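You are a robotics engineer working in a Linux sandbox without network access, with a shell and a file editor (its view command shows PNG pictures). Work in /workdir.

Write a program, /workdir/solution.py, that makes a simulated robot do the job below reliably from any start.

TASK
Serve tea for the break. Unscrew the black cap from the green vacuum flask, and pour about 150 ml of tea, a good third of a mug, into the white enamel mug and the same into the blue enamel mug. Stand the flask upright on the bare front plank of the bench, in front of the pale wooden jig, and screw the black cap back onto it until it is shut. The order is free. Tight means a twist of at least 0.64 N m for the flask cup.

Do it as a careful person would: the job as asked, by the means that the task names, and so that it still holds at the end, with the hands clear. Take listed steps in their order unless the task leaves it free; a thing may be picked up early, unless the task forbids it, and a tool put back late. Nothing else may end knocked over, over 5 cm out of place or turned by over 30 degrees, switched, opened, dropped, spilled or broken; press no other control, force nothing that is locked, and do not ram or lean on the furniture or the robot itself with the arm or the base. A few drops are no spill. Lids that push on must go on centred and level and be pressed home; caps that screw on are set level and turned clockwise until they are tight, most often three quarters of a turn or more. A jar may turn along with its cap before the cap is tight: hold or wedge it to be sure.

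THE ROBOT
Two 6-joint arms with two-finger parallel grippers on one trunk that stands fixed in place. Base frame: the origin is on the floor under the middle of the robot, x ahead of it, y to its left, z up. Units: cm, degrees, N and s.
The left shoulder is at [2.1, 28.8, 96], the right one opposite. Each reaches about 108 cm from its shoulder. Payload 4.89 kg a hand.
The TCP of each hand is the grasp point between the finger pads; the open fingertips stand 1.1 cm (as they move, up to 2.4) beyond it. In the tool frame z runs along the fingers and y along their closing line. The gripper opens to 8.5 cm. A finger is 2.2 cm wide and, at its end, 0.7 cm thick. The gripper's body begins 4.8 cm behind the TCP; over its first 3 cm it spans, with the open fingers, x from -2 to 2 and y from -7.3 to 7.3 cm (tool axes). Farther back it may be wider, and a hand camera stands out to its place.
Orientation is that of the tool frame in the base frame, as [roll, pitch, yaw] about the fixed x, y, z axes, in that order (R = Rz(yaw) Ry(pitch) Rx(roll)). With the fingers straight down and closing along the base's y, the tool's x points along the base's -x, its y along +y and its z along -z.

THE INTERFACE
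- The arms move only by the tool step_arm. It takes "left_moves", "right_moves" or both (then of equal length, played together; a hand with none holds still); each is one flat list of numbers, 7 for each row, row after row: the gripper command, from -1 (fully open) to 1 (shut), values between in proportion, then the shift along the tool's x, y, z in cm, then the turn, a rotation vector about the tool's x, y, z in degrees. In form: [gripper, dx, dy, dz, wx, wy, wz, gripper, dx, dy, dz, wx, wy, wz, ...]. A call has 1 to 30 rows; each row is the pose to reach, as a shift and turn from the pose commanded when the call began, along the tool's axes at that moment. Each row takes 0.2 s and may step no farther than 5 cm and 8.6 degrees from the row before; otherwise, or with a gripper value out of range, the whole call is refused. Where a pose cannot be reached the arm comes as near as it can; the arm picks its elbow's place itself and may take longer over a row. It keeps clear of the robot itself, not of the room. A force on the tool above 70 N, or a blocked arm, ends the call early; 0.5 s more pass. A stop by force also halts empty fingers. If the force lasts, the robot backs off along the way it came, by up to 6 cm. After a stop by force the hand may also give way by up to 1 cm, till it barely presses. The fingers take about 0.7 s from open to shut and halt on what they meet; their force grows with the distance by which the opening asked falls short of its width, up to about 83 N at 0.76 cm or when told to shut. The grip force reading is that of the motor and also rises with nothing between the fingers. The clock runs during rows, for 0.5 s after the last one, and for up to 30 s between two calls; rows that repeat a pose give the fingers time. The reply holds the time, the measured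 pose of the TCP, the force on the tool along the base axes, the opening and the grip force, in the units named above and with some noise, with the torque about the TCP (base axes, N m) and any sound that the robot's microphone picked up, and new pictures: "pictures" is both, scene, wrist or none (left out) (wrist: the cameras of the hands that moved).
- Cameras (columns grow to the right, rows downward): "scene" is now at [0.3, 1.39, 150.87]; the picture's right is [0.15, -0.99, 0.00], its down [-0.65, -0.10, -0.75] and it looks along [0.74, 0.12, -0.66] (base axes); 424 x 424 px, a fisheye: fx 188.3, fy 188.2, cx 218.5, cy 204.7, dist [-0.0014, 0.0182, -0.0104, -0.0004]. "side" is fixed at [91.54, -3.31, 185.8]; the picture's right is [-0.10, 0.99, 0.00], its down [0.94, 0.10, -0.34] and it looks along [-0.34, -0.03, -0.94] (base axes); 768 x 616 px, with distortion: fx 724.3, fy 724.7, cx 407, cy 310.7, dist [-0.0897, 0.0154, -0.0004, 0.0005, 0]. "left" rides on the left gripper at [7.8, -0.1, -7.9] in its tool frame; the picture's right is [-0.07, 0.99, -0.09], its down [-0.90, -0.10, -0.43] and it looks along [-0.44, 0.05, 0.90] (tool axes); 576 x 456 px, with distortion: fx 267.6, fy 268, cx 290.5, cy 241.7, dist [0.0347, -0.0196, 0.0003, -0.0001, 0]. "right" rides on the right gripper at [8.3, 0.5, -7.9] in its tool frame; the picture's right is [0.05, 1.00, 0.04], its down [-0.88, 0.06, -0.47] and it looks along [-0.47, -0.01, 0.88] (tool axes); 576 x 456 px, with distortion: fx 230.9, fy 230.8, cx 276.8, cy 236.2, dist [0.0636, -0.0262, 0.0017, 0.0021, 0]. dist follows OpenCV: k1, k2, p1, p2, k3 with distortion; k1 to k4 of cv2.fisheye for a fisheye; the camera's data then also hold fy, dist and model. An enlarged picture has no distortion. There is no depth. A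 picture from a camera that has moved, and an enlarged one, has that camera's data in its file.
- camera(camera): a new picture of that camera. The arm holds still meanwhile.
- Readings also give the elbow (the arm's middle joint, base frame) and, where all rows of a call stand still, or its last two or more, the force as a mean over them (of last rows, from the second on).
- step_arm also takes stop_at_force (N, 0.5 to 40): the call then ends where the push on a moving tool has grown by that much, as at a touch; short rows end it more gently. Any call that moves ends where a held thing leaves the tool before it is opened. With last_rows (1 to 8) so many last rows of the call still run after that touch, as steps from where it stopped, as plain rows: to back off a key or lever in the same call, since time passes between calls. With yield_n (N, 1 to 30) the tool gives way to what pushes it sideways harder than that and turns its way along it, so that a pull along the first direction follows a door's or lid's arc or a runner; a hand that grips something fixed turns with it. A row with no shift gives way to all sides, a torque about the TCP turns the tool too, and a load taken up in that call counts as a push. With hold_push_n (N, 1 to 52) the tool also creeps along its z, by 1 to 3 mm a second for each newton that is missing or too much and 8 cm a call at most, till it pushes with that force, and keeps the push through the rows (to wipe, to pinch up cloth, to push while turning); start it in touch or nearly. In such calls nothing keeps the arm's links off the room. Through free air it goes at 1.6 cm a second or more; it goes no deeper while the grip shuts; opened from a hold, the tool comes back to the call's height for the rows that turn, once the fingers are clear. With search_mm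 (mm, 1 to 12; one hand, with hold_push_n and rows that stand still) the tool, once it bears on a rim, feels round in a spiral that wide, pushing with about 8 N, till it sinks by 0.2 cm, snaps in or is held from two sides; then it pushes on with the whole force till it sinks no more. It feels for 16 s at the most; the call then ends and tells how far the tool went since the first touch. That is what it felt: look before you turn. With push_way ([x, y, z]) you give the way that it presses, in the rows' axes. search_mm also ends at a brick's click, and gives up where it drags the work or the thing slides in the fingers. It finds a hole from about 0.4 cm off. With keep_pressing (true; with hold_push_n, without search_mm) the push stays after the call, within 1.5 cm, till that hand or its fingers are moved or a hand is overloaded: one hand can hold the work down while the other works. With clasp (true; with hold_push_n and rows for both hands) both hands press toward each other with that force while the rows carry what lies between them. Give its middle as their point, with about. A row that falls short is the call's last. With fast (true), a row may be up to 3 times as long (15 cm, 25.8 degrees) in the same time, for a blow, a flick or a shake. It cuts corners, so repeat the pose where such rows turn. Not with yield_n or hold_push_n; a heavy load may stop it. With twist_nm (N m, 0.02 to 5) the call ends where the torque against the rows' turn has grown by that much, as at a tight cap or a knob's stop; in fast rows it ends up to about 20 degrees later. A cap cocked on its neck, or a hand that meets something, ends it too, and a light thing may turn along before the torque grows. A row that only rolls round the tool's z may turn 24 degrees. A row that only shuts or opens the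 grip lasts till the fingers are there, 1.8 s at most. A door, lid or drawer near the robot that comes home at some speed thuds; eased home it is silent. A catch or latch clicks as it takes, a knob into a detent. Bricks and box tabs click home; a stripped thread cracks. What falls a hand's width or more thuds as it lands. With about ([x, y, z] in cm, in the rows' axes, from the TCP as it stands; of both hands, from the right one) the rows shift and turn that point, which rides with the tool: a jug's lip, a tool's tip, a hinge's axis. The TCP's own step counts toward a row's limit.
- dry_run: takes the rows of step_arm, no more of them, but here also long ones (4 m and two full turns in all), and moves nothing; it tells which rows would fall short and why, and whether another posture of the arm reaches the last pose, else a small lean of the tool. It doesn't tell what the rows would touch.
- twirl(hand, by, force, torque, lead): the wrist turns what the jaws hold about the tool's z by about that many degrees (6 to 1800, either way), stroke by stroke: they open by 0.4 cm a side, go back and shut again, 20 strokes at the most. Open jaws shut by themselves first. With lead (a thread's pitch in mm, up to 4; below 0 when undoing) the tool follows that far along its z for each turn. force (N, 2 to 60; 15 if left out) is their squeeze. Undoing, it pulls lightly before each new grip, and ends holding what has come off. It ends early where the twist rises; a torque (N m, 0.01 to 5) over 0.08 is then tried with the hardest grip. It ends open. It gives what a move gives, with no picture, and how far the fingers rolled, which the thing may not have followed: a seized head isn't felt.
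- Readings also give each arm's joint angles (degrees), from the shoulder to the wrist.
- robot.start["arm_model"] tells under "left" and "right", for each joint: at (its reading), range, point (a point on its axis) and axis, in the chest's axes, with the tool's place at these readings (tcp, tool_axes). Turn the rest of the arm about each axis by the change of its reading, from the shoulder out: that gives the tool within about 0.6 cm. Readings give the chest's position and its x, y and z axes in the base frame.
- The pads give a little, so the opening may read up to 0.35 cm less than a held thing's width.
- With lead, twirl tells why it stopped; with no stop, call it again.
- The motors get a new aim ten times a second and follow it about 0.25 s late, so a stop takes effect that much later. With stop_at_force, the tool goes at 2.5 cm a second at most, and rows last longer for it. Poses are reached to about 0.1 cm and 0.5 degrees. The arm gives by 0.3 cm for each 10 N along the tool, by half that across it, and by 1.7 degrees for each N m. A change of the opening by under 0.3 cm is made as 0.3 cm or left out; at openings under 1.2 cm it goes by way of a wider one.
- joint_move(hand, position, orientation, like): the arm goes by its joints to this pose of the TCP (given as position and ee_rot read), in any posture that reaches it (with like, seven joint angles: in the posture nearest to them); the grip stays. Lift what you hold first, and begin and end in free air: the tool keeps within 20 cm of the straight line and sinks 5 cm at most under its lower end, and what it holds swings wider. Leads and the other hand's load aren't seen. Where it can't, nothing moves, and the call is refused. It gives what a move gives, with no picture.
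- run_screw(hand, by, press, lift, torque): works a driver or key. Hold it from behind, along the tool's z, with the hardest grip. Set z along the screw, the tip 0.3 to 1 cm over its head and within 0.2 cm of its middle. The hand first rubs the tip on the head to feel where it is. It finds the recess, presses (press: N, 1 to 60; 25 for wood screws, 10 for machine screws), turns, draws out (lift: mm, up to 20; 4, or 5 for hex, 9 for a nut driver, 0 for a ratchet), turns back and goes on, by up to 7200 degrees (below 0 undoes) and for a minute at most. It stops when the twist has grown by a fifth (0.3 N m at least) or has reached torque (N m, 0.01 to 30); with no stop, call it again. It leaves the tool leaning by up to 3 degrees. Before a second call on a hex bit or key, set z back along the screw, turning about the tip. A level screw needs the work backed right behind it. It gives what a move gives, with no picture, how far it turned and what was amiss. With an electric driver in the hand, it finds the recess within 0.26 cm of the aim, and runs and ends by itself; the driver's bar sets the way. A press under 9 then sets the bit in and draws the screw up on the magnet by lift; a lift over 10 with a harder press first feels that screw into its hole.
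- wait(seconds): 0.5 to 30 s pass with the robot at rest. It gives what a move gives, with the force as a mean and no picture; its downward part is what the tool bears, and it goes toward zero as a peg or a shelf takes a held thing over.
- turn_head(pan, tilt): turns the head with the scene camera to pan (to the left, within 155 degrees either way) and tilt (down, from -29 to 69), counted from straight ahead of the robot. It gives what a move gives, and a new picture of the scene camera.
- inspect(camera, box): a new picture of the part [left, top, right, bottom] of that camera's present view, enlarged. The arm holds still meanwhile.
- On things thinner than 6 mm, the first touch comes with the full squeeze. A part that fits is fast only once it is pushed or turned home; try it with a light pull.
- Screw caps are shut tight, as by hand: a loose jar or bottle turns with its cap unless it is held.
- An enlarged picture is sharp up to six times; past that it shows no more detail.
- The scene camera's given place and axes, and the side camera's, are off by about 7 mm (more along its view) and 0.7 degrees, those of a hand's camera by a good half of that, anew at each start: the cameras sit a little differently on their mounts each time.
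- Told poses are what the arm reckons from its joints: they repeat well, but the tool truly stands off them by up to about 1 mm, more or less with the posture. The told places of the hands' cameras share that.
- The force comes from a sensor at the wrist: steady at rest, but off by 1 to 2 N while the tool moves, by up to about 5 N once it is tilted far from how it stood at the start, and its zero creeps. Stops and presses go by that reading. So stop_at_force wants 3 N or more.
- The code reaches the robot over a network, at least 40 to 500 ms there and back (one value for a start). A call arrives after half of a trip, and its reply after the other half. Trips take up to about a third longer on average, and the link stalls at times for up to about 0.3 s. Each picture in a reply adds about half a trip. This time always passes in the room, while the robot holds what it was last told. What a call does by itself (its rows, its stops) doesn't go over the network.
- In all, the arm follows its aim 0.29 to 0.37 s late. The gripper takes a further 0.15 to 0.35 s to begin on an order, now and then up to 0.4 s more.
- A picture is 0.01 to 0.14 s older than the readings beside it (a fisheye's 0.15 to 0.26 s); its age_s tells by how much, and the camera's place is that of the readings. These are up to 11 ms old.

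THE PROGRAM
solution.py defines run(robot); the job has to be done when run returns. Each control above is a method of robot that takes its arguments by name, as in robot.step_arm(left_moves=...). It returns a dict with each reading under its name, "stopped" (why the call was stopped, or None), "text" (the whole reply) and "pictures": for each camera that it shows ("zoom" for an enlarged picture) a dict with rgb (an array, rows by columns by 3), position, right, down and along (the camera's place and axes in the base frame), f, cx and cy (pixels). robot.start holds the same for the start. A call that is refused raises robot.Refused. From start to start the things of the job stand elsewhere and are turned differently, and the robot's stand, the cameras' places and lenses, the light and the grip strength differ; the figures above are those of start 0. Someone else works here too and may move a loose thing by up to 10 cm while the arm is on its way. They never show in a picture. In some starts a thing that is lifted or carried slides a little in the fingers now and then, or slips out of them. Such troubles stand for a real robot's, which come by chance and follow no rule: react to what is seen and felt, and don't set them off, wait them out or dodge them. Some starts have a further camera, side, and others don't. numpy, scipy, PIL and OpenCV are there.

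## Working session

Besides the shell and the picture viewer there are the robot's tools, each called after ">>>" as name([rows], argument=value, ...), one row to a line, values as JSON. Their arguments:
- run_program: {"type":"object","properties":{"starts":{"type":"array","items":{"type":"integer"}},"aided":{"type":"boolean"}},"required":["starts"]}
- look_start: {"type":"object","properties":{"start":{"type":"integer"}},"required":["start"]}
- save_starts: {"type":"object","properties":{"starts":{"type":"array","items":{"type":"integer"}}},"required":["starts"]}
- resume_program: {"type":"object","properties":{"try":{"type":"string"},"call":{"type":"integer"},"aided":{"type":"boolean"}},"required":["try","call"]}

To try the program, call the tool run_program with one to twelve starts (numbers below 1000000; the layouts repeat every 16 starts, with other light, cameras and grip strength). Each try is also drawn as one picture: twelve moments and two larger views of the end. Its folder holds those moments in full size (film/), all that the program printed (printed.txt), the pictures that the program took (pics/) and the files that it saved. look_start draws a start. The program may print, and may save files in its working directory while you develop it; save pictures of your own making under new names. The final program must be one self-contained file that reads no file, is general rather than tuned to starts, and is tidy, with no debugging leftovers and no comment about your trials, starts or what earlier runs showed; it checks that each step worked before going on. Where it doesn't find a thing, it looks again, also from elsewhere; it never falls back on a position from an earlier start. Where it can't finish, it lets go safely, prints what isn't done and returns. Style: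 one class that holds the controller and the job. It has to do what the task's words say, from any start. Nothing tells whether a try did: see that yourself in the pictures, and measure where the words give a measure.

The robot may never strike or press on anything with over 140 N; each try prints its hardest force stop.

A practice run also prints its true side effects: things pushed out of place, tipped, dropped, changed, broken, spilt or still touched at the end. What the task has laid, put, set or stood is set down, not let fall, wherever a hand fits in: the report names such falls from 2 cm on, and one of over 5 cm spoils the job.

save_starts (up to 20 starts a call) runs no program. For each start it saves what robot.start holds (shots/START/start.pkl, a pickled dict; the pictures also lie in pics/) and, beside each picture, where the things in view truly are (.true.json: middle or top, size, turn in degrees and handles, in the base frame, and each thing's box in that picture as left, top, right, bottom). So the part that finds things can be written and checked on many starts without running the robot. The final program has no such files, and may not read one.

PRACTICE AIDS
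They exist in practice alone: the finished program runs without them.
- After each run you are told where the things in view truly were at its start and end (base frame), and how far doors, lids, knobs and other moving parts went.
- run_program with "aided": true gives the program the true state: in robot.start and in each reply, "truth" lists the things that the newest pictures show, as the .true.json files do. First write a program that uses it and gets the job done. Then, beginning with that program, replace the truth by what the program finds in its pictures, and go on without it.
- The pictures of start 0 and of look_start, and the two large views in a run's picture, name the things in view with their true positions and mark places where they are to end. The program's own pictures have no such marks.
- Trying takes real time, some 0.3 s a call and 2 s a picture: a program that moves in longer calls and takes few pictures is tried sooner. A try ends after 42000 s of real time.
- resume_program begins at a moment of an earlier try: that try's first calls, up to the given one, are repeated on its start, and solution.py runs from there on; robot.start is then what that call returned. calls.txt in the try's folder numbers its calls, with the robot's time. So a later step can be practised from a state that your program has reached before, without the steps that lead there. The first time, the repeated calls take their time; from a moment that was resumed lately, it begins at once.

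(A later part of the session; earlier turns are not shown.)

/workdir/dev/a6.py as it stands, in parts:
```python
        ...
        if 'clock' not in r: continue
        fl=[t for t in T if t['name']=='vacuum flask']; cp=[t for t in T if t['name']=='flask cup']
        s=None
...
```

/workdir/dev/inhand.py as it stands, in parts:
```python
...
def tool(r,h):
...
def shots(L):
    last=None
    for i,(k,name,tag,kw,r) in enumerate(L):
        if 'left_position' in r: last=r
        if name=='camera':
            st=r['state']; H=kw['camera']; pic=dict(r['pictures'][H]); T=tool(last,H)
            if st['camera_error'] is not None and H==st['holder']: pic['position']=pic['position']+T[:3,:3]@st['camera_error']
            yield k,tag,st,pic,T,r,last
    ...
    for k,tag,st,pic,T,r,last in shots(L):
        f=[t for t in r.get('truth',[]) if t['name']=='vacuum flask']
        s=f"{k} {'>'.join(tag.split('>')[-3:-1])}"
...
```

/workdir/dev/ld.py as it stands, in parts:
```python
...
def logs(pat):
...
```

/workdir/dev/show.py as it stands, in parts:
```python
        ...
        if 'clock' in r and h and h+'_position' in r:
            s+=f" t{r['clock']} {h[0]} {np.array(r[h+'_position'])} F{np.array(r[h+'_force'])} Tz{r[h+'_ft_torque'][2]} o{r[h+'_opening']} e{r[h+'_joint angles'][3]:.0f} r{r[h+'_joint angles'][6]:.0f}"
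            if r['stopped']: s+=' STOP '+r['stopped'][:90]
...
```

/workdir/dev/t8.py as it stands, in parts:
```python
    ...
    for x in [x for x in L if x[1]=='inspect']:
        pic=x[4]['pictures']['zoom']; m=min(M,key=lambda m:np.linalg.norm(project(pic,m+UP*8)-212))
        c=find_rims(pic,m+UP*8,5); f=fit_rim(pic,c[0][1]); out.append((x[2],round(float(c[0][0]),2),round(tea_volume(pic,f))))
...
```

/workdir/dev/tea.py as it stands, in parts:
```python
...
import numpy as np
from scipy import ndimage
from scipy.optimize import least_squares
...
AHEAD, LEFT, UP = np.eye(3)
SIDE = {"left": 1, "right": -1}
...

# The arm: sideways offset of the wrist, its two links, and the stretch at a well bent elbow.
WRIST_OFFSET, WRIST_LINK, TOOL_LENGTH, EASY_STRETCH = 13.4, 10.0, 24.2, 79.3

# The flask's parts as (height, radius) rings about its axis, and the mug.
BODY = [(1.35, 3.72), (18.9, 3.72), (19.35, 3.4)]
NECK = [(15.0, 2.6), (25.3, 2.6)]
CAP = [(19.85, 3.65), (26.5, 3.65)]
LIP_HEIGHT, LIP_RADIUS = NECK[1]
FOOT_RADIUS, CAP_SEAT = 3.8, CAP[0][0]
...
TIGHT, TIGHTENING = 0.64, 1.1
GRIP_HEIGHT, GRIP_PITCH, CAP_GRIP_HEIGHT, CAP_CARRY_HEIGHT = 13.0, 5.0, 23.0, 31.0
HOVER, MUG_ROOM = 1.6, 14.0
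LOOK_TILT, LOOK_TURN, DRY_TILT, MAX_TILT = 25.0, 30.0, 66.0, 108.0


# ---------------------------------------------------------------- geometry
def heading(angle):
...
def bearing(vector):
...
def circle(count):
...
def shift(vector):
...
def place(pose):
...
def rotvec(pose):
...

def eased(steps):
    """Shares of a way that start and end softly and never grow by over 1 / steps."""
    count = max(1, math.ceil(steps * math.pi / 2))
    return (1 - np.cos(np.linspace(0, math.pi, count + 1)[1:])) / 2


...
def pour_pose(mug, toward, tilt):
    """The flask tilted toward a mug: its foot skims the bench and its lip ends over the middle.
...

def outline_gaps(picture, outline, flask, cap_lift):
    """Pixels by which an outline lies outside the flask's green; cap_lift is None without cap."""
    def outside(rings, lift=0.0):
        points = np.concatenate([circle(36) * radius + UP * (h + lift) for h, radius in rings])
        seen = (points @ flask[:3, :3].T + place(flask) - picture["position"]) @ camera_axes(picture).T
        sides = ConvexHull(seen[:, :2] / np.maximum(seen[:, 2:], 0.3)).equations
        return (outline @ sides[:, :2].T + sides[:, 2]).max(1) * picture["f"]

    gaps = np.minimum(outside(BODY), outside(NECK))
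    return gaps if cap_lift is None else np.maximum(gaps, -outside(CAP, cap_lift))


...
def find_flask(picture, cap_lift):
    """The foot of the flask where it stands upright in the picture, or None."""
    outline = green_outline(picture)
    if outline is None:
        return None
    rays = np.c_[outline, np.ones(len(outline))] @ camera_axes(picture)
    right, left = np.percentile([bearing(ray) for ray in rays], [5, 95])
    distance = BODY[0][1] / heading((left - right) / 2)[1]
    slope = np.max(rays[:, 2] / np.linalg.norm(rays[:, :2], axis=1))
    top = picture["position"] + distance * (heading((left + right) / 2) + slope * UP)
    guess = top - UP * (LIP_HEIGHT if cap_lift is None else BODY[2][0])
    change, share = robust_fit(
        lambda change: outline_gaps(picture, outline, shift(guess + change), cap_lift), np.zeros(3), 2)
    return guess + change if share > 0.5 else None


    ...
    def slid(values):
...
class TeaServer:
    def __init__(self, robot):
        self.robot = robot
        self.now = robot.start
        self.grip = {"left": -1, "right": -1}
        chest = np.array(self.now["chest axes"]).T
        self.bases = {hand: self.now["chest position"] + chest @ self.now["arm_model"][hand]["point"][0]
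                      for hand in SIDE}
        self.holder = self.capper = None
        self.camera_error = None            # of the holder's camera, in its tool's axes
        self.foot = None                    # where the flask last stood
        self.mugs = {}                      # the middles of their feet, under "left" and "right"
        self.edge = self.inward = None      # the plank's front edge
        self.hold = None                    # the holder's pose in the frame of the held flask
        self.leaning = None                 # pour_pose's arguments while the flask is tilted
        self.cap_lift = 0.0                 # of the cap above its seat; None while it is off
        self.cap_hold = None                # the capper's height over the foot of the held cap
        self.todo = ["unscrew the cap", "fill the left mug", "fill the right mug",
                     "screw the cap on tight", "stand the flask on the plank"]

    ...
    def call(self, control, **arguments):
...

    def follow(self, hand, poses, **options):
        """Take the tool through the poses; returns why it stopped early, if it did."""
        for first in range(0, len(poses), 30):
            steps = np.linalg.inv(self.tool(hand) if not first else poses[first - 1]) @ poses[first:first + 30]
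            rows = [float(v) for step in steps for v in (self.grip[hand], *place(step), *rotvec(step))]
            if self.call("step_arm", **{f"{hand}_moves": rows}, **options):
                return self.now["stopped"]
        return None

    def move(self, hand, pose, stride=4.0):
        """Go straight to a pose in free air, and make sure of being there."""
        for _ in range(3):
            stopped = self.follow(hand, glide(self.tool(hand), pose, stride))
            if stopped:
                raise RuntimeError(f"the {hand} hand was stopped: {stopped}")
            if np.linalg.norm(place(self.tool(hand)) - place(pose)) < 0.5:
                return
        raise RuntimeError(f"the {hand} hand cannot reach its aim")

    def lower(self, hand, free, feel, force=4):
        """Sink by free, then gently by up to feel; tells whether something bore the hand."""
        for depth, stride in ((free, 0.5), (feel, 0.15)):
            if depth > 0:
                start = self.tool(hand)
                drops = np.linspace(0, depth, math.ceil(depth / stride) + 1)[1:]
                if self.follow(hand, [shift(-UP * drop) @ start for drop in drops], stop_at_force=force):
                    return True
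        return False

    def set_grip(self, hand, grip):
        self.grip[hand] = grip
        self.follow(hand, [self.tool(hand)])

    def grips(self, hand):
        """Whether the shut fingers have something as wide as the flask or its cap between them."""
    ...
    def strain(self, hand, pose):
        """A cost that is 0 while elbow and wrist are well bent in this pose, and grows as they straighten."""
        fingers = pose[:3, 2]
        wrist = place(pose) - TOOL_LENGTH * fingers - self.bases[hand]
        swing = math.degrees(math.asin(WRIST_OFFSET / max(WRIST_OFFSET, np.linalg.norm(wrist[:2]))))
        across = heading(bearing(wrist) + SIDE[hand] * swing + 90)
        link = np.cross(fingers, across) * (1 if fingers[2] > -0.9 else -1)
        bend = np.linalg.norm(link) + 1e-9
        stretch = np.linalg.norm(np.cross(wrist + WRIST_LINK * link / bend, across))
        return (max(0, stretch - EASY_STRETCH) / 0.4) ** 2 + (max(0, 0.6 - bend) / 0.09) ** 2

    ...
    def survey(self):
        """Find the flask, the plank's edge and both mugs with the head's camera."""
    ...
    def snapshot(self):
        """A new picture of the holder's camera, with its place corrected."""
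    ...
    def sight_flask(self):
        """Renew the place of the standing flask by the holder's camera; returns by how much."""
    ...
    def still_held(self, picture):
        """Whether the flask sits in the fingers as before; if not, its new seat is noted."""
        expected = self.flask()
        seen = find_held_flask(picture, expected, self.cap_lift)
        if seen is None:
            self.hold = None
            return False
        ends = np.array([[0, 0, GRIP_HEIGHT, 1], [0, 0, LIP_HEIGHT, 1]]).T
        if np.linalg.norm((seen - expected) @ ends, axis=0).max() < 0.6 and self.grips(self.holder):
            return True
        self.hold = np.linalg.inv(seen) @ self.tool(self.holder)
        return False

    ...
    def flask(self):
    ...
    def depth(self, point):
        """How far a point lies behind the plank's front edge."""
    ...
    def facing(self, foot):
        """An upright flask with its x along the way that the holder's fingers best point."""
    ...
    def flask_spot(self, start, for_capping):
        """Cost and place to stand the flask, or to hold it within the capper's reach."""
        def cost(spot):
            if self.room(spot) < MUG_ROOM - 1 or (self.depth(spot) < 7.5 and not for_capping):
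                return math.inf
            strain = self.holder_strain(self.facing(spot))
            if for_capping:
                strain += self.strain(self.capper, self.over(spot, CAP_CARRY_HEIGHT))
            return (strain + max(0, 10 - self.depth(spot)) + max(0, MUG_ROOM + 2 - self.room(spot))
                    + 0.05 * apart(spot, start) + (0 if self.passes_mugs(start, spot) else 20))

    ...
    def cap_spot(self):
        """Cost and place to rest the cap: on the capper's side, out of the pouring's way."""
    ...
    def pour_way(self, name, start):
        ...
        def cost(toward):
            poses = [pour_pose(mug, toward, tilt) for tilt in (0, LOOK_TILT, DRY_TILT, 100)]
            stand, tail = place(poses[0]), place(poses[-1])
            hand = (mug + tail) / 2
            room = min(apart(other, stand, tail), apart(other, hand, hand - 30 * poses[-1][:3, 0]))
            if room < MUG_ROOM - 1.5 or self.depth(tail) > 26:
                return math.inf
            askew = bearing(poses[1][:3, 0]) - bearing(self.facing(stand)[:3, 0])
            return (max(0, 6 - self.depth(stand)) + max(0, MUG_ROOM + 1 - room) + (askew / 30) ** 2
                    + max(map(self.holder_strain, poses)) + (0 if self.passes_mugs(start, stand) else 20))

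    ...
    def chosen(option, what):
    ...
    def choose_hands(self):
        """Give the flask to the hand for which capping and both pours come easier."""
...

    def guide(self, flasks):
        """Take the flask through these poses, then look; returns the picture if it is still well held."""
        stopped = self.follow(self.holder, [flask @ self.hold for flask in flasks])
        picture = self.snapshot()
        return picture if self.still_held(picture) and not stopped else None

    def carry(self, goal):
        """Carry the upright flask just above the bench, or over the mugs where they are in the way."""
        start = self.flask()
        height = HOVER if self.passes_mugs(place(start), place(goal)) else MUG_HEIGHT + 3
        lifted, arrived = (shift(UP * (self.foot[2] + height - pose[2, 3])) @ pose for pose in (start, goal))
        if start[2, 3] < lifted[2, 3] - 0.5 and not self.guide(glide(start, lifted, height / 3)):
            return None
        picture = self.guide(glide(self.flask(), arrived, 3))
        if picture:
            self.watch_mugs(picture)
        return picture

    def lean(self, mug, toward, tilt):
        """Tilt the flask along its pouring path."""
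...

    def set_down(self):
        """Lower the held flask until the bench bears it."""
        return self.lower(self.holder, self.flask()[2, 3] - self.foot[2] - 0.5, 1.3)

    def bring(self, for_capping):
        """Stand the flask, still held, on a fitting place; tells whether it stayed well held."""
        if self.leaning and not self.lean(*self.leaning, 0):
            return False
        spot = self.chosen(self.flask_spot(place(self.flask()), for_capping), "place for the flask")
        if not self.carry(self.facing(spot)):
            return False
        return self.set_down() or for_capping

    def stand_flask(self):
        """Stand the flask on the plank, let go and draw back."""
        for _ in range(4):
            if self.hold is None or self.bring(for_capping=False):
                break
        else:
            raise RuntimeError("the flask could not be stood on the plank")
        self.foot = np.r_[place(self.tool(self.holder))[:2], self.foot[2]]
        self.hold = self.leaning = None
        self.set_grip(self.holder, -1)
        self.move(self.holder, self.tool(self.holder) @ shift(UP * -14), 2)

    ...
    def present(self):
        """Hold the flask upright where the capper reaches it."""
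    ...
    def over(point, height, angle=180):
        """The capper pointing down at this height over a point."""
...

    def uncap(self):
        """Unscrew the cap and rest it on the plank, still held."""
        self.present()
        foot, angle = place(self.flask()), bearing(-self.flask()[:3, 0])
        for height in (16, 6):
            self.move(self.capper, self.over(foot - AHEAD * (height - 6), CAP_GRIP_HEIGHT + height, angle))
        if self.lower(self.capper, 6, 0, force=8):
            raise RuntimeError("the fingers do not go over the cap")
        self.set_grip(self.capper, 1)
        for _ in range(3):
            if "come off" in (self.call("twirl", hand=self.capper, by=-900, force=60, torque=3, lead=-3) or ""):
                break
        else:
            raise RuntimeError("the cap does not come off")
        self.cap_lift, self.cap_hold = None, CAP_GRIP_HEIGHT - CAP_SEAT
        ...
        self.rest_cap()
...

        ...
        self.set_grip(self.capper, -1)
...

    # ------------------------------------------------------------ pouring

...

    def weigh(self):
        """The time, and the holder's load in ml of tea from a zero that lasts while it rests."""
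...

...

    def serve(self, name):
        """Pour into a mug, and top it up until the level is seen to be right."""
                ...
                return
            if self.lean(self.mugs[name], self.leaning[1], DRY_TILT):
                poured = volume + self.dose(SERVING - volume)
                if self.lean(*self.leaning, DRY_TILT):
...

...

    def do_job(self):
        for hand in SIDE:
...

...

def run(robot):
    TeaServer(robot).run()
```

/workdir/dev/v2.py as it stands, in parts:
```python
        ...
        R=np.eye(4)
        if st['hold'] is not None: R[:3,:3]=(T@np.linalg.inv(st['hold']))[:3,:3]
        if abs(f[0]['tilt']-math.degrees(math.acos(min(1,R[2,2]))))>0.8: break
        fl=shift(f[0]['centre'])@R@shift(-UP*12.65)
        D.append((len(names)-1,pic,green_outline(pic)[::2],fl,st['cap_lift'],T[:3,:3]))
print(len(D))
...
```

```bash
cd /workdir/dev && cp tea.py tea_v1.py && python3 - <<'E'
s=open('tea.py').read()
def rep(a,b,cnt=1):
    global s
    assert s.count(a)==cnt,(s.count(a),a)
    s=s.replace(a,b)
def between(a,b,new):
    global s
    i=s.index(a); j=s.index(b,i)
    s=s[:i]+new+s[j:]
rep('''# The arm: sideways offset of the wrist, its two links, and the stretch at a well bent elbow.
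WRIST_OFFSET, WRIST_LINK, TOOL_LENGTH, EASY_STRETCH = 13.4, 10.0, 24.2, 79.3
''','''# The arm: the wrist's sideways offset and links, and the stretch with bent and straight elbow.
WRIST_OFFSET, WRIST_LINK, TOOL_LENGTH = 13.4, 10.0, 24.2
EASY_STRETCH, FULL_STRETCH = 79.3, 81.5
''')
rep('''BODY = [(1.35, 3.72), (18.9, 3.72), (19.35, 3.4)]
NECK = [(15.0, 2.6), (25.3, 2.6)]
CAP = [(19.85, 3.65), (26.5, 3.65)]''','''BODY = [(1.35, 3.74), (18.95, 3.8), (19.25, 3.65)]
NECK = [(15.0, 2.73), (25.3, 2.73)]
CAP = [(19.9, 3.73), (26.5, 3.73)]''')
rep('''GRIP_HEIGHT, GRIP_PITCH, CAP_GRIP_HEIGHT, CAP_CARRY_HEIGHT = 13.0, 5.0, 23.0, 31.0
''','''GRIP_HEIGHT, GRIP_PITCH = 13.0, 5.0
CAP_GRIP_HEIGHT, CAP_LIFT, CAP_TURN = 23.0, 8.0, 290.0
''')
rep('''LOOK_TILT, LOOK_TURN, DRY_TILT, MAX_TILT = 25.0, 30.0, 66.0, 108.0
''','''LOOK_TILT, LOOK_TURN, DRY_TILT, MAX_TILT = 25.0, 30.0, 66.0, 108.0
SLOW_FLOW, WANING, RUN_ON = 12.0, 0.7, 1.0
''')
between('    def follow(self','    def move(self','''    def follow(self, hand, poses, **options):
        """Take the tool through the poses; returns why it stopped early, if it did."""
        start = self.tool(hand)
        for first in range(0, len(poses), 30):
            part = poses[first:first + 30]
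            rows = [[self.grip[hand], *place(step), *rotvec(step)] for step in inv(start) @ part]
            if self.call("step_arm", **{f"{hand}_moves": np.ravel(rows).tolist()}, **options):
                return self.now["stopped"]
            start = part[-1]
        return None

''')
between('    def lower(self','    def set_grip(self','''    def probe(self, hand, way, stride=0.5, force=4):
        """Go this way gently; tells whether something stopped the hand."""
        shares = np.linspace(0, 1, math.ceil(norm(way) / stride) + 1)[1:]
        poses = [shift(way * share) @ self.tool(hand) for share in shares]
        return bool(self.follow(hand, poses, stop_at_force=force))

    def lower(self, hand, drop):
        """Sink by about this much, the last bit very gently; tells whether something bore the hand."""
        return self.probe(hand, -UP * max(0, drop - 0.5)) or self.probe(hand, -UP * 1.4, 0.15)

''')
rep('''(1 if fingers[2] > -0.9 else -1)''','''(1 if hand == self.holder else -1)''')
rep('''        return (max(0, stretch - EASY_STRETCH) / 0.4) ** 2''','''        if stretch > FULL_STRETCH:
            return math.inf
        return (max(0, stretch - EASY_STRETCH) / 0.4) ** 2''')
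rep('self.over(spot, CAP_CARRY_HEIGHT)','self.over(spot, CAP_GRIP_HEIGHT + CAP_LIFT)',2)
rep('''for tilt in (0, LOOK_TILT, DRY_TILT, 100)]''','''for tilt in (0, LOOK_TILT, 35, 45, 55, DRY_TILT, 100)]''')
between('    def guide(self','    def carry(self','''    def guide(self, flasks):
        """Take the flask through these poses, then look; returns the picture if it is well held."""
        stopped = self.follow(self.holder, [flask @ self.hold for flask in flasks])
        if not stopped and displacement(self.flask(), flasks[-1]) > 1:
            raise RuntimeError(f"the {self.holder} hand cannot reach its aim")
        picture = self.snapshot()
        return picture if self.still_held(picture) and not stopped else None

''')
rep('''        ends = np.array([[0, 0, GRIP_HEIGHT, 1], [0, 0, LIP_HEIGHT, 1]]).T
        if np.linalg.norm((seen - expected) @ ends, axis=0).max() < 0.6 and self.grips(self.holder):''',
'''        if displacement(seen, expected) < 0.6 and self.grips(self.holder):''')
rep('''def eased(steps):''','''def displacement(flask, other):
    """How far two poses of the flask differ, at the grip or at the lip."""
    return max(norm((flask - other) @ [0, 0, height, 1]) for height in (GRIP_HEIGHT, LIP_HEIGHT))


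def eased(steps):''')
between('    def set_down(self','    def stand_flask(self','''    def bring(self, for_capping):
        """Stand the flask, still held, on a fitting place; tells whether it stayed well held."""
        if self.leaning and not self.lean(*self.leaning, 0):
            return False
        spot = self.chosen(self.flask_spot(place(self.flask()), for_capping), "place for the flask")
        if not self.carry(self.facing(spot)):
            return False
        borne = self.lower(self.holder, self.flask()[2, 3] - spot[2])
        standing = borne and self.flask()[2, 3] < spot[2] + 0.6
        return self.still_held(self.snapshot()) and (standing or for_capping)

''')
between('    def uncap(self','    # ------------------------------------------------------------ pouring','''    def cap_middle(self):
        """Where the capper grips the cap while that is on the held flask."""
        return place(self.flask() @ shift(UP * CAP_GRIP_HEIGHT))

    def raise_capper(self):
        """Rise to the height at which the cap passes over the flask."""
        start = self.tool(self.capper)
        rise = self.foot[2] + CAP_GRIP_HEIGHT + CAP_LIFT - start[2, 3]
        self.move(self.capper, shift(UP * rise) @ start, max(1.2, rise / 9))

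    def uncap(self):
        """Unscrew the cap and rest it on the plank, still held."""
        self.present()
        middle, angle = self.cap_middle(), bearing(-self.flask()[:3, 0])
        self.move(self.capper, self.over(middle - AHEAD * 10, 16, angle))
        self.move(self.capper, self.over(middle, 6, angle))
        if self.probe(self.capper, -UP * 6, force=8):
            raise RuntimeError("the fingers do not go over the cap")
        self.unscrew()
        self.rest_cap()
        self.todo.remove("unscrew the cap")

    def unscrew(self):
        self.set_grip(self.capper, 1)
        for _ in range(3):
            stopped = self.call("twirl", hand=self.capper, by=-900, force=60, torque=3, lead=-3)
            if "come off" in (stopped or ""):
                self.capped = False
                return
        raise RuntimeError("the cap does not come off")

    def rest_cap(self):
        """Stand the held cap on the plank, and grip it anew if it has slid."""
        spot, height = self.chosen(self.cap_spot(), "place for the cap"), CAP_GRIP_HEIGHT - CAP_SEAT
        self.raise_capper()
        self.move(self.capper, self.over(spot, CAP_GRIP_HEIGHT + CAP_LIFT, CAP_TURN), 3)
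        self.move(self.capper, self.over(spot, height + 4, CAP_TURN), 3)
        if not (self.lower(self.capper, 4) and self.grips(self.capper)):
            raise RuntimeError("the cap is lost")
        if self.tool(self.capper)[2, 3] > spot[2] + height + 0.4:
            self.set_grip(self.capper, -1)
            self.move(self.capper, self.over(spot, height, CAP_TURN), 1)
            self.set_grip(self.capper, 1)

    def seat_cap(self):
        """Bring the cap over the neck and slide it down; tells whether it reached the thread."""
        middle = self.cap_middle()
        self.raise_capper()
        way = 8 * heading(bearing(middle - place(self.tool(self.capper))))
        self.move(self.capper, self.over(middle - way, CAP_LIFT, CAP_TURN), 3)
        if self.probe(self.capper, way, force=5):
            return False
        self.move(self.capper, self.over(middle, CAP_LIFT, CAP_TURN))
        self.lower(self.capper, CAP_LIFT - 0.5)
        for width in (5, 10):
            if self.tool(self.capper)[2, 3] > middle[2] + 3:
                self.follow(self.capper, [self.tool(self.capper)] * 3, hold_push_n=8, search_mm=width)
        return self.tool(self.capper)[2, 3] < middle[2] + 3

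    def tighten(self):
        """Screw the seated cap down; tells whether it ran on its thread and came tight."""
        self.set_grip(self.capper, -1)
        self.move(self.capper, self.over(self.cap_middle(), 0.3, CAP_TURN), 1)
        stopped = self.call("twirl", hand=self.capper, by=900, force=60, torque=TIGHTENING, lead=3)
        self.capped = True
        return "torque asked" in (stopped or "") and self.now["fingers rolled"] > 180

    def recap(self):
        """Set the cap level on the neck and screw it tight."""
        for _ in range(4):
            self.present()
            if self.seat_cap():
                if self.tighten():
                    self.todo.remove("screw the cap on tight")
                    return
                self.unscrew()
            self.rest_cap()
        raise RuntimeError("the cap does not go on")

    def clear_capper(self):
        """Let go of the cap where it is borne, and draw back."""
        if not self.capped and self.grips(self.capper):
            self.rest_cap()
        self.set_grip(self.capper, -1)
        self.raise_capper()
        self.move(self.capper, shift([-20, 15 * SIDE[self.capper], 5]) @ self.tool(self.capper))

''')
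between('    def weigh(self','    def serve(self','''    def weigh(self, poses):
        """Rest at the last of these poses; returns the time and the holder's load in ml of tea."""
        if self.follow(self.holder, poses):
            raise RuntimeError(f"the pouring hand was stopped: {self.now['stopped']}")
        return self.now["clock"], -self.now[f"{self.holder}_mean force"][2] / 0.00981

    def dose(self, amount):
        """Tilt in small steps until about this much has run out; returns how much has.

        The force sensor's zero jumps with every move. So only what runs at rest is weighed,
        and during a step the last flow is taken to go on, waning.
        """
        tilt, poured, flow = self.dry_tilt, 0.0, 0.0
        clock, load = self.now["clock"], None
        while poured + flow * (RUN_ON + 0.4) < amount and (flow > SLOW_FLOW or tilt < MAX_TILT):
            if flow <= SLOW_FLOW:
                tilt += np.clip((amount - poured - 2 * flow) / 40, 1, 2.5)
                poured -= flow * WANING * clock
                clock, load = self.weigh([pour_pose(*self.leaning, tilt) @ self.hold] * 3)
                poured += flow * WANING * clock
            before = clock, load
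            clock, load = self.weigh([self.tool(self.holder)])
            flow = (before[1] - load) / (clock - before[0])
            if poured == 0 and flow < SLOW_FLOW / 2:
                flow = 0.0
            poured += flow * (clock - before[0])
        self.dry_tilt = tilt - 5
        return poured + flow * RUN_ON

''')
rep('''            if self.lean(self.mugs[name], self.leaning[1], DRY_TILT):
                poured''','''            if self.lean(self.mugs[name], self.leaning[1], self.dry_tilt):
                poured''')
between('    def do_job(self','def run(robot)','''    def prepare(self):
        """Raise the hands out of the head's view, look, and bring the holder before the flask."""
        for hand in SIDE:
            self.move(hand, self.over(np.array([45, 35 * SIDE[hand], 0]), 130))
        self.survey()
        self.choose_hands()
        ready = self.foot + [min(-21, 55 - self.foot[0]), 10 * SIDE[self.holder], 24]
        self.call("joint_move", hand=self.holder, position=ready.tolist(),
                  orientation=[180, GRIP_PITCH - 90, 0], like=[10, 20, 0, 110, 40, -80, 0])

    def leave_flask(self):
        """Stand the flask on the plank for good, and see that it stands there."""
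        self.stand_flask()
        if self.sight_flask() == math.inf or not FOOT_RADIUS < self.depth(self.foot) < 22:
            raise RuntimeError("the flask is not seen standing on the plank")
        self.todo.remove("stand the flask on the plank")

    def attempt(self, step, *arguments):
        try:
            step(*arguments)
        except (RuntimeError, self.robot.Refused) as error:
            print(f"Trouble: {error}.")
            return False
        return True

    def run(self):
        if self.attempt(self.prepare) and self.attempt(self.take_flask):
            if self.attempt(self.uncap):
                for name in (self.holder, self.capper):
                    self.attempt(self.serve, name)
                self.attempt(self.recap)
            self.attempt(self.clear_capper)
            self.attempt(self.leave_flask)
        print(f"Not done: {', '.join(self.todo)}." if self.todo else "Tea is served.")


''')
rep('''        self.cap_lift = 0.0                 # of the cap above its seat; None while it is off
        self.cap_hold = None                # the capper's height over the foot of the held cap
''','''        self.dry_tilt = DRY_TILT            # up to which no tea runs
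        self.capped = True
''')
s=s.replace('self.cap_lift','self.capped')
rep('''def outline_gaps(picture, outline, flask, cap_lift):
    """Pixels by which an outline lies outside the flask's green; cap_lift is None without cap."""
    def outside(rings, lift=0.0):
        points = np.concatenate([circle(36) * radius + UP * (h + lift) for h, radius in rings])''','''def outline_gaps(picture, outline, flask, capped):
    """Pixels by which an outline lies outside the flask's green."""
    def outside(rings):
        points = np.concatenate([circle(36) * radius + UP * height for height, radius in rings])''')
rep('return gaps if cap_lift is None else np.maximum(gaps, -outside(CAP, cap_lift))','return np.maximum(gaps, -outside(CAP)) if capped else gaps')
rep('(LIP_HEIGHT if cap_lift is None else BODY[2][0])','(BODY[2][0] if capped else LIP_HEIGHT)')
s=s.replace('cap_lift','capped')
s=s.replace('np.linalg.inv','inv').replace('np.linalg.norm','norm')
rep('from scipy import ndimage','from numpy.linalg import inv, norm\nfrom scipy import ndimage')
open('tea.py','w').write(s)
E
sed -i "s/st\['cap_lift'\]/st.get('capped',st.get('cap_lift') is not None)/g" inhand.py v1.py v2.py
grep -n "cap_lift\|find_flask\|find_held" t8.py; python3 p1.py | cut -c1-130 | grep -v capper; python3 inhand.py '009_start*' | awk 'NR%4==0' | cut -c1-120
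```

```text
9:    t=time.time(); f=find_flask(g('flask','zoom'),0); e=find_front_edge(g('wide','zoom'),f)
10:    print(n,sub(find_flask(g('wide','zoom'),0),F),f-F,'edge %.1f'%((e[0]-B['top'])@e[1]),*[sub(find_flask(g(t,H),0),F) for t in('far','mid','near','near2','grip')],'%.1f'%(time.time()-t))
21:                t=time.time();s=find_held_flask(r['pictures'][H],shift(UP*d)@fl,cap)
23:            print(sub(find_flask(r['pictures'][H],cap),place(fl)))
[[ 0.  0.  0.]
 [ 0.  0.  0.]
 [ 0.  0. -0.]] [180. -85.   0.]
0 left 1.1s work 0.2 [79.4 -6. ] d12 r17.0 cap 0.0 [ 78.3 -58. ]
     left 2.9 78 d6 [  64   18 -147    8] [  56   -6 -139   43] [  93   45 -100   66] [ 95  46 -99 100]
     right 0.0 -96 d8 [ 63  22 -86   0] [ 54   2 -91 -22] [  37   15 -133  -64] [  37   17 -134 -101]
1 left 1.1s work 9.5 [67.9 12. ] d1 r16.2 cap 0.0 [ 77.6 -26. ]
     left 0.0 57 d7 [113  46 -90   0] [107  26 -85  21] [108  52 -37  63] [108  54 -36 101]
     right 0.0 -81 d7 [106  43 -79  -1] [100  23 -84 -24] [  92   44 -130  -64] [  92   45 -131 -101]
2 left 1.2s work 5.1 [78.9 -6. ] d6 r15.8 cap 0.0 [ 80.4 -42. ]
     left 0.0 48 d11 [ 83  32 -89   0] [ 77  12 -84  21] [ 76  35 -41  64] [ 77  37 -40 101]
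     right 0.0 -87 d15 [ 62  21 -82  -1] [ 52   1 -87 -23] [  40   17 -128  -64] [  40   18 -129 -101]
3 left 1.2s work 0.6 [78.5 -4. ] d10 r17.3 cap 0.0 [ 78.5 -44. ]
     left 0.0 57 d14 [ 96  38 -91   0] [ 90  18 -86  21] [ 91  43 -41  64] [ 92  44 -40 101]
     right 0.0 -87 d15 [ 70  25 -85   0] [ 61   5 -90 -23] [  48   21 -132  -64] [  48   22 -133 -101]
4 right 1.1s work 6.0 [80.2  8. ] d6 r16.2 cap 1.3 [87.2 46. ]
     right 0.0 -63 d9 [106  41 -88   0] [100  21 -83  20] [101  47 -37  63] [101  48 -36 101]
     left 0.0 90 d8 [ 67  23 -84  -1] [ 58   3 -89 -23] [  45   18 -131  -64] [  45   20 -132 -101]
5 right 1.1s work 1.3 [77.6  2. ] d10 r15.6 cap 0.1 [73.4 42. ]
     right 2.0 -87 d6 [  80   27 -144    7] [  74    4 -136   41] [105  52 -95  66] [106  52 -93 100]
     left 0.0 90 d7 [ 90  36 -81  -1] [ 83  16 -87 -24] [  75   35 -130  -64] [  74   36 -131 -101]
6 right 1.1s work 6.9 [79.  6.] d4 r16.2 cap 0.0 [85.6 44. ]
     right 0.0 -54 d7 [ 96  38 -90   0] [ 90  18 -85  21] [ 91  43 -41  64] [ 91  45 -40 101]
     left 0.0 87 d11 [ 64  22 -84  -1] [ 55   2 -89 -23] [  42   17 -131  -64] [  41   19 -132 -101]
7 left 1.0s work 3.5 [80.3 -8. ] d8 r17.3 cap 0.1 [ 85.4 -44. ]
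     left 0.1 66 d7 [111  44 -94   0] [105  24 -88  22] [109  51 -41  64] [109  53 -40 101]
     right 11.1 -96 d22 [ 42  10 -70  -2] [ 27 -12 -76 -27] [  26   10 -117  -65] [  26   11 -118 -100]
8 right 1.0s work 8.6 [80.  8.] d3 r15.7 cap 1.0 [87.7 40. ]
     right 1.2 -90 d6 [  90   34 -127    4] [  84   13 -120   33] [105  51 -75  66] [105  52 -74 100]
     left 0.1 90 d17 [ 51  16 -74  -1] [ 39  -5 -80 -26] [  33   13 -121  -65] [  33   15 -122 -101]
9 right 1.0s work 6.4 [76.1  0. ] d5 r15.9 cap 0.0 [85.4 40. ]
     right 0.1 -69 d7 [112  44 -94   0] [107  24 -89  22] [110  52 -41  64] [111  53 -40 101]
     left 0.0 87 d6 [ 87  33 -83  -1] [ 80  13 -88 -23] [  70   32 -132  -64] [  70   33 -133 -101]
10 right 0.9s work 4.6 [82. 10.] d9 r13.5 cap 0.1 [81.1 46. ]
     right 9.1 -57 d-2 [  80   30 -124    3] [  74    9 -117   32] [ 94  46 -74  65] [ 95  47 -72 100]
     left 3.2 117 d12 [ 52  15 -48  -4] [ 42  -8 -55 -35] [ 61  29 -95 -66] [  62   30  -96 -100]
11 right 1.0s work 10.7 [75. -2.] d1 r15.4 cap 0.1 [87. 32.]
     right 1.0 -84 d6 [  96   37 -125    3] [  91   16 -118   32] [110  53 -72  65] [110  53 -70 100]
     left 0.0 81 d11 [ 81  31 -82  -1] [ 74  11 -87 -23] [  64   29 -130  -64] [  64   31 -131 -101]
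12 left 1.0s work 4.0 [76.5  0. ] d7 r16.3 cap 0.0 [ 78.8 -40. ]
     left 0.2 66 d6 [ 105   42 -104    1] [100  22 -98  25] [108  52 -51  64] [108  53 -49 101]
     right 0.0 -87 d6 [ 89  35 -84  -1] [ 82  15 -89 -23] [  72   33 -133  -64] [  71   35 -134 -101]
13 left 1.0s work 4.1 [78.2 -4. ] d7 r16.7 cap 0.0 [ 86.2 -44. ]
     left 0.1 72 d13 [107  42 -92   0] [101  22 -87  22] [103  49 -41  64] [104  50 -40 101]
     right 0.0 -87 d9 [ 76  28 -86   0] [ 67   8 -91 -22] [  55   24 -133  -64] [  55   26 -134 -101]
14 right 1.2s work 1.2 [76.7  0. ] d10 r15.4 cap 0.1 [75.5 36. ]
     right 0.0 -60 d10 [107  44 -90   0] [102  24 -85  21] [103  49 -39  64] [103  51 -38 101]
     left 0.0 84 d19 [ 76  29 -81  -1] [ 68   9 -86 -24] [  59   27 -129  -64] [  58   28 -130 -101]
15 left 1.1s work 0.4 [79.9 -8. ] d10 r18.0 cap 0.1 [ 78.6 -48. ]
     left 0.1 51 d6 [ 95  38 -99   1] [ 89  18 -94  24] [ 94  45 -48  64] [ 95  47 -47 101]
     right 0.0 -93 d17 [ 55  18 -79  -1] [ 45  -3 -85 -24] [  33   14 -126  -65] [  33   15 -127 -101]
16 take_flask>calibrate err [ 0.1  -0.38 -0.15]
24 take_flask>sight_flask err [ 0.23 -0.09 -0.23]
009_start7 [-0.11 -0.22  0.07]
18 take_flask>calibrate err [-0.12 -0.29  0.13]
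26 take_flask>sight_flask err [-0.08 -0.08 -0.09]
47 carry>guide true [ 0.22  0.03 -0.02] tilt -0 seen [ 0.18 -0.04 -0.09] -0.1 top [ 0.15 -0.04]
81 lean>guide true [ 0.23  0.03 -0.03] tilt -0 seen [ 0.2  -0.05 -0.18] -0.6 top [ 0.08 -0.05]
89 carry>guide true [-0.04  0.01 -0.03] tilt 2 seen [-0.04 -0.02 -0.05] 2.2 top [ 0.44 -0.02]
102 carry>guide true [ 0.22  0.06 -0.09] tilt -0 seen [ 0.14 -0.02 -0.17] 0.2 top [ 0.18 -0.02]
110 lean>guide true [-0.18 -0.1   0.06] tilt -0 seen [ 0.01 -0.09 -0.06] 1.0 top [ 0.22 -0.09]
122 take_flask>sight_flask err [-0.04 -0.1  -0.06]
135 take_flask>sight_flask err [ 0.07 -0.35  0.06]
144 carry>guide true [ 0.02  0.1  -0.39] tilt -0 seen [ 0.01 -0.02 -0.39] 0.3 top [ 0.07 -0.02]
152 lean>guide true [ 0.08  0.08 -0.36] tilt 0 seen [ 0.04 -0.01 -0.4 ] 0.5 top [ 0.14 -0.01]
171 carry>guide true [-0.11  0.13 -0.36] tilt 1 seen [-0.12  0.03 -0.47] 0.7 top [0.03 0.03]
16 take_flask>calibrate err [-0.07  0.21 -0.07]
24 take_flask>sight_flask err [0.04 0.11 0.12]
45 carry>guide true [-0.08 -0.06 -0.15] tilt -0 seen [ 0.03  0.07 -0.09] 1.3 top [0.3  0.07]
79 lean>guide true [-0.01 -0.06 -0.06] tilt -0 seen [ 0.02  0.02 -0.31] 0.8 top [0.19 0.02]
87 lean>guide true [-0.02 -0.04 -0.17] tilt 0 seen [ 0.05 -0.02 -0.05] 0.4 top [ 0.13 -0.02]
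95 lean>guide true [-0.04 -0.07 -0.15] tilt -0 seen [ 0.03 -0.01 -0.04] 0.6 top [ 0.16 -0.01]
14 take_flask>sight_flask err [-0.34 -0.03  0.26]
22 take_flask>calibrate err [-0.34 -0.02  0.27]
31 carry>guide true [ 0.26 -0.01 -0.02] tilt 1 seen [ 0.28  0.09 -0.07] 0.2 top [0.32 0.09]
51 lean>guide true [ 0.23 -0.02 -0.05] tilt -0 seen [ 0.22  0.08 -0.04] 0.4 top [0.3  0.08]
85 lean>guide true [ 0.22  0.03 -0.  ] tilt -0 seen [ 0.19  0.1  -0.06] 0.5 top [0.3 0.1]
93 lean>guide true [ 0.29 -0.01 -0.03] tilt 0 seen [ 0.15  0.11 -0.04] 0.8 top [0.32 0.11]
101 carry>guide true [ 0.22  0.07 -0.05] tilt -0 seen [ 0.23  0.16 -0.07] 0.3 top [0.3  0.16]
```

```bash
cd /workdir/dev && cat > d1.py <<'E'


class Dev(TeaServer):
    tested=False
    def dose(self,amount):
        if not self.tested:
            self.tested=True; H=self.holder
            self.follow(H,[pour_pose(*self.leaning,62)@self.hold])
            for t in (64.5,67,68):
                out=[self.weigh([pour_pose(*self.leaning,t)@self.hold]*3)]
                out+=[self.weigh([self.tool(H)]) for _ in range(2)]
                print(t,np.diff(out,axis=0).T.round(1).tolist(),end=' ')
            print()
        return amount
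E
cat > ev.py <<'E'
import sys
from inhand import *
np.set_printoptions(precision=1,suppress=True,linewidth=250)
for n,L in logs(sys.argv[1]):
    out=[]; mugs=None; foff=None; coff=None; fpos=None; t=0; mine=99
    for k,name,tag,kw,r in L:
        if 'left_position' not in r: continue
        st=r['state']; H,C=st['holder'],st['capper']; t=r['clock']; T=r.get('truth',[]); short='>'.join(tag.split('>')[-2:])
        if not H: continue
        mine=min(mine,r[H+'_joint angles'][3],r[C+'_joint angles'][3])
        ms=[m['centre'] for m in T if 'mug' in m['name']]
        if len(ms)==2:
            if mugs is not None and np.abs(np.subtract(ms,mugs)).max()>0.25: out.append(f'MUG {k} {short} {mugs}->{ms}')
            mugs=ms
        f=[m for m in T if m['name']=='vacuum flask']; c=[m for m in T if m['name']=='flask cup']
        if f and st['hold'] is not None:
            o=place(inv(tool(r,H))@shift(f[0]['centre'])); fpos=None
            if foff is not None and norm(o-foff)>0.3: out.append(f'slide {k} {short} {o-foff}')
            if foff is None or norm(o-foff)>0.3: foff=o
        elif f:
            foff=None
            if fpos is not None and norm(np.subtract(f[0]['centre'],fpos))>0.35: out.append(f"FLASK {k} {short} {fpos}->{f[0]['centre']}")
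            fpos=f[0]['centre']
        if c and not st['capped']:
            o=place(inv(tool(r,C))@shift(c[0]['centre']))
            if coff is not None and norm(o-coff)>0.3: out.append(f"capslide {k} {short} {o-coff} {c[0]['tilt']}")
            if coff is None or norm(o-coff)>0.3: coff=o
        if name=='twirl': out.append(f"tw{r['fingers rolled']:.0f}"+('' if 'come off' in str(r['stopped']) or 'torque asked' in str(r['stopped']) else ' '+str(r['stopped'])))
        elif 'search_mm' in kw: out.append(f"SEARCH {k} {r['stopped']}")
        elif r['stopped'] and 'lower' not in tag: out.append(f"STOP {k} {short} {r['stopped'][:100]}")
        if tag.endswith('regrip>stand_flask>set_grip'): out.append('regrip')
        out+=[f'!{k} {a[:30]} {r[a] if "sound" in a else ""}' for a in r if 'reach' in a or 'sound' in a]
    print(n,H,f't{t:.0f} w{L[-1][4]["wall"][1]-L[0][4]["wall"][0]:.0f} e{mine:.0f}','; '.join(out)[:900])
E
cat tea.py d1.py logtail.py > ../solution.py; python3 -m pyflakes tea.py
```

```text
python3.13: No module named pyflakes
```

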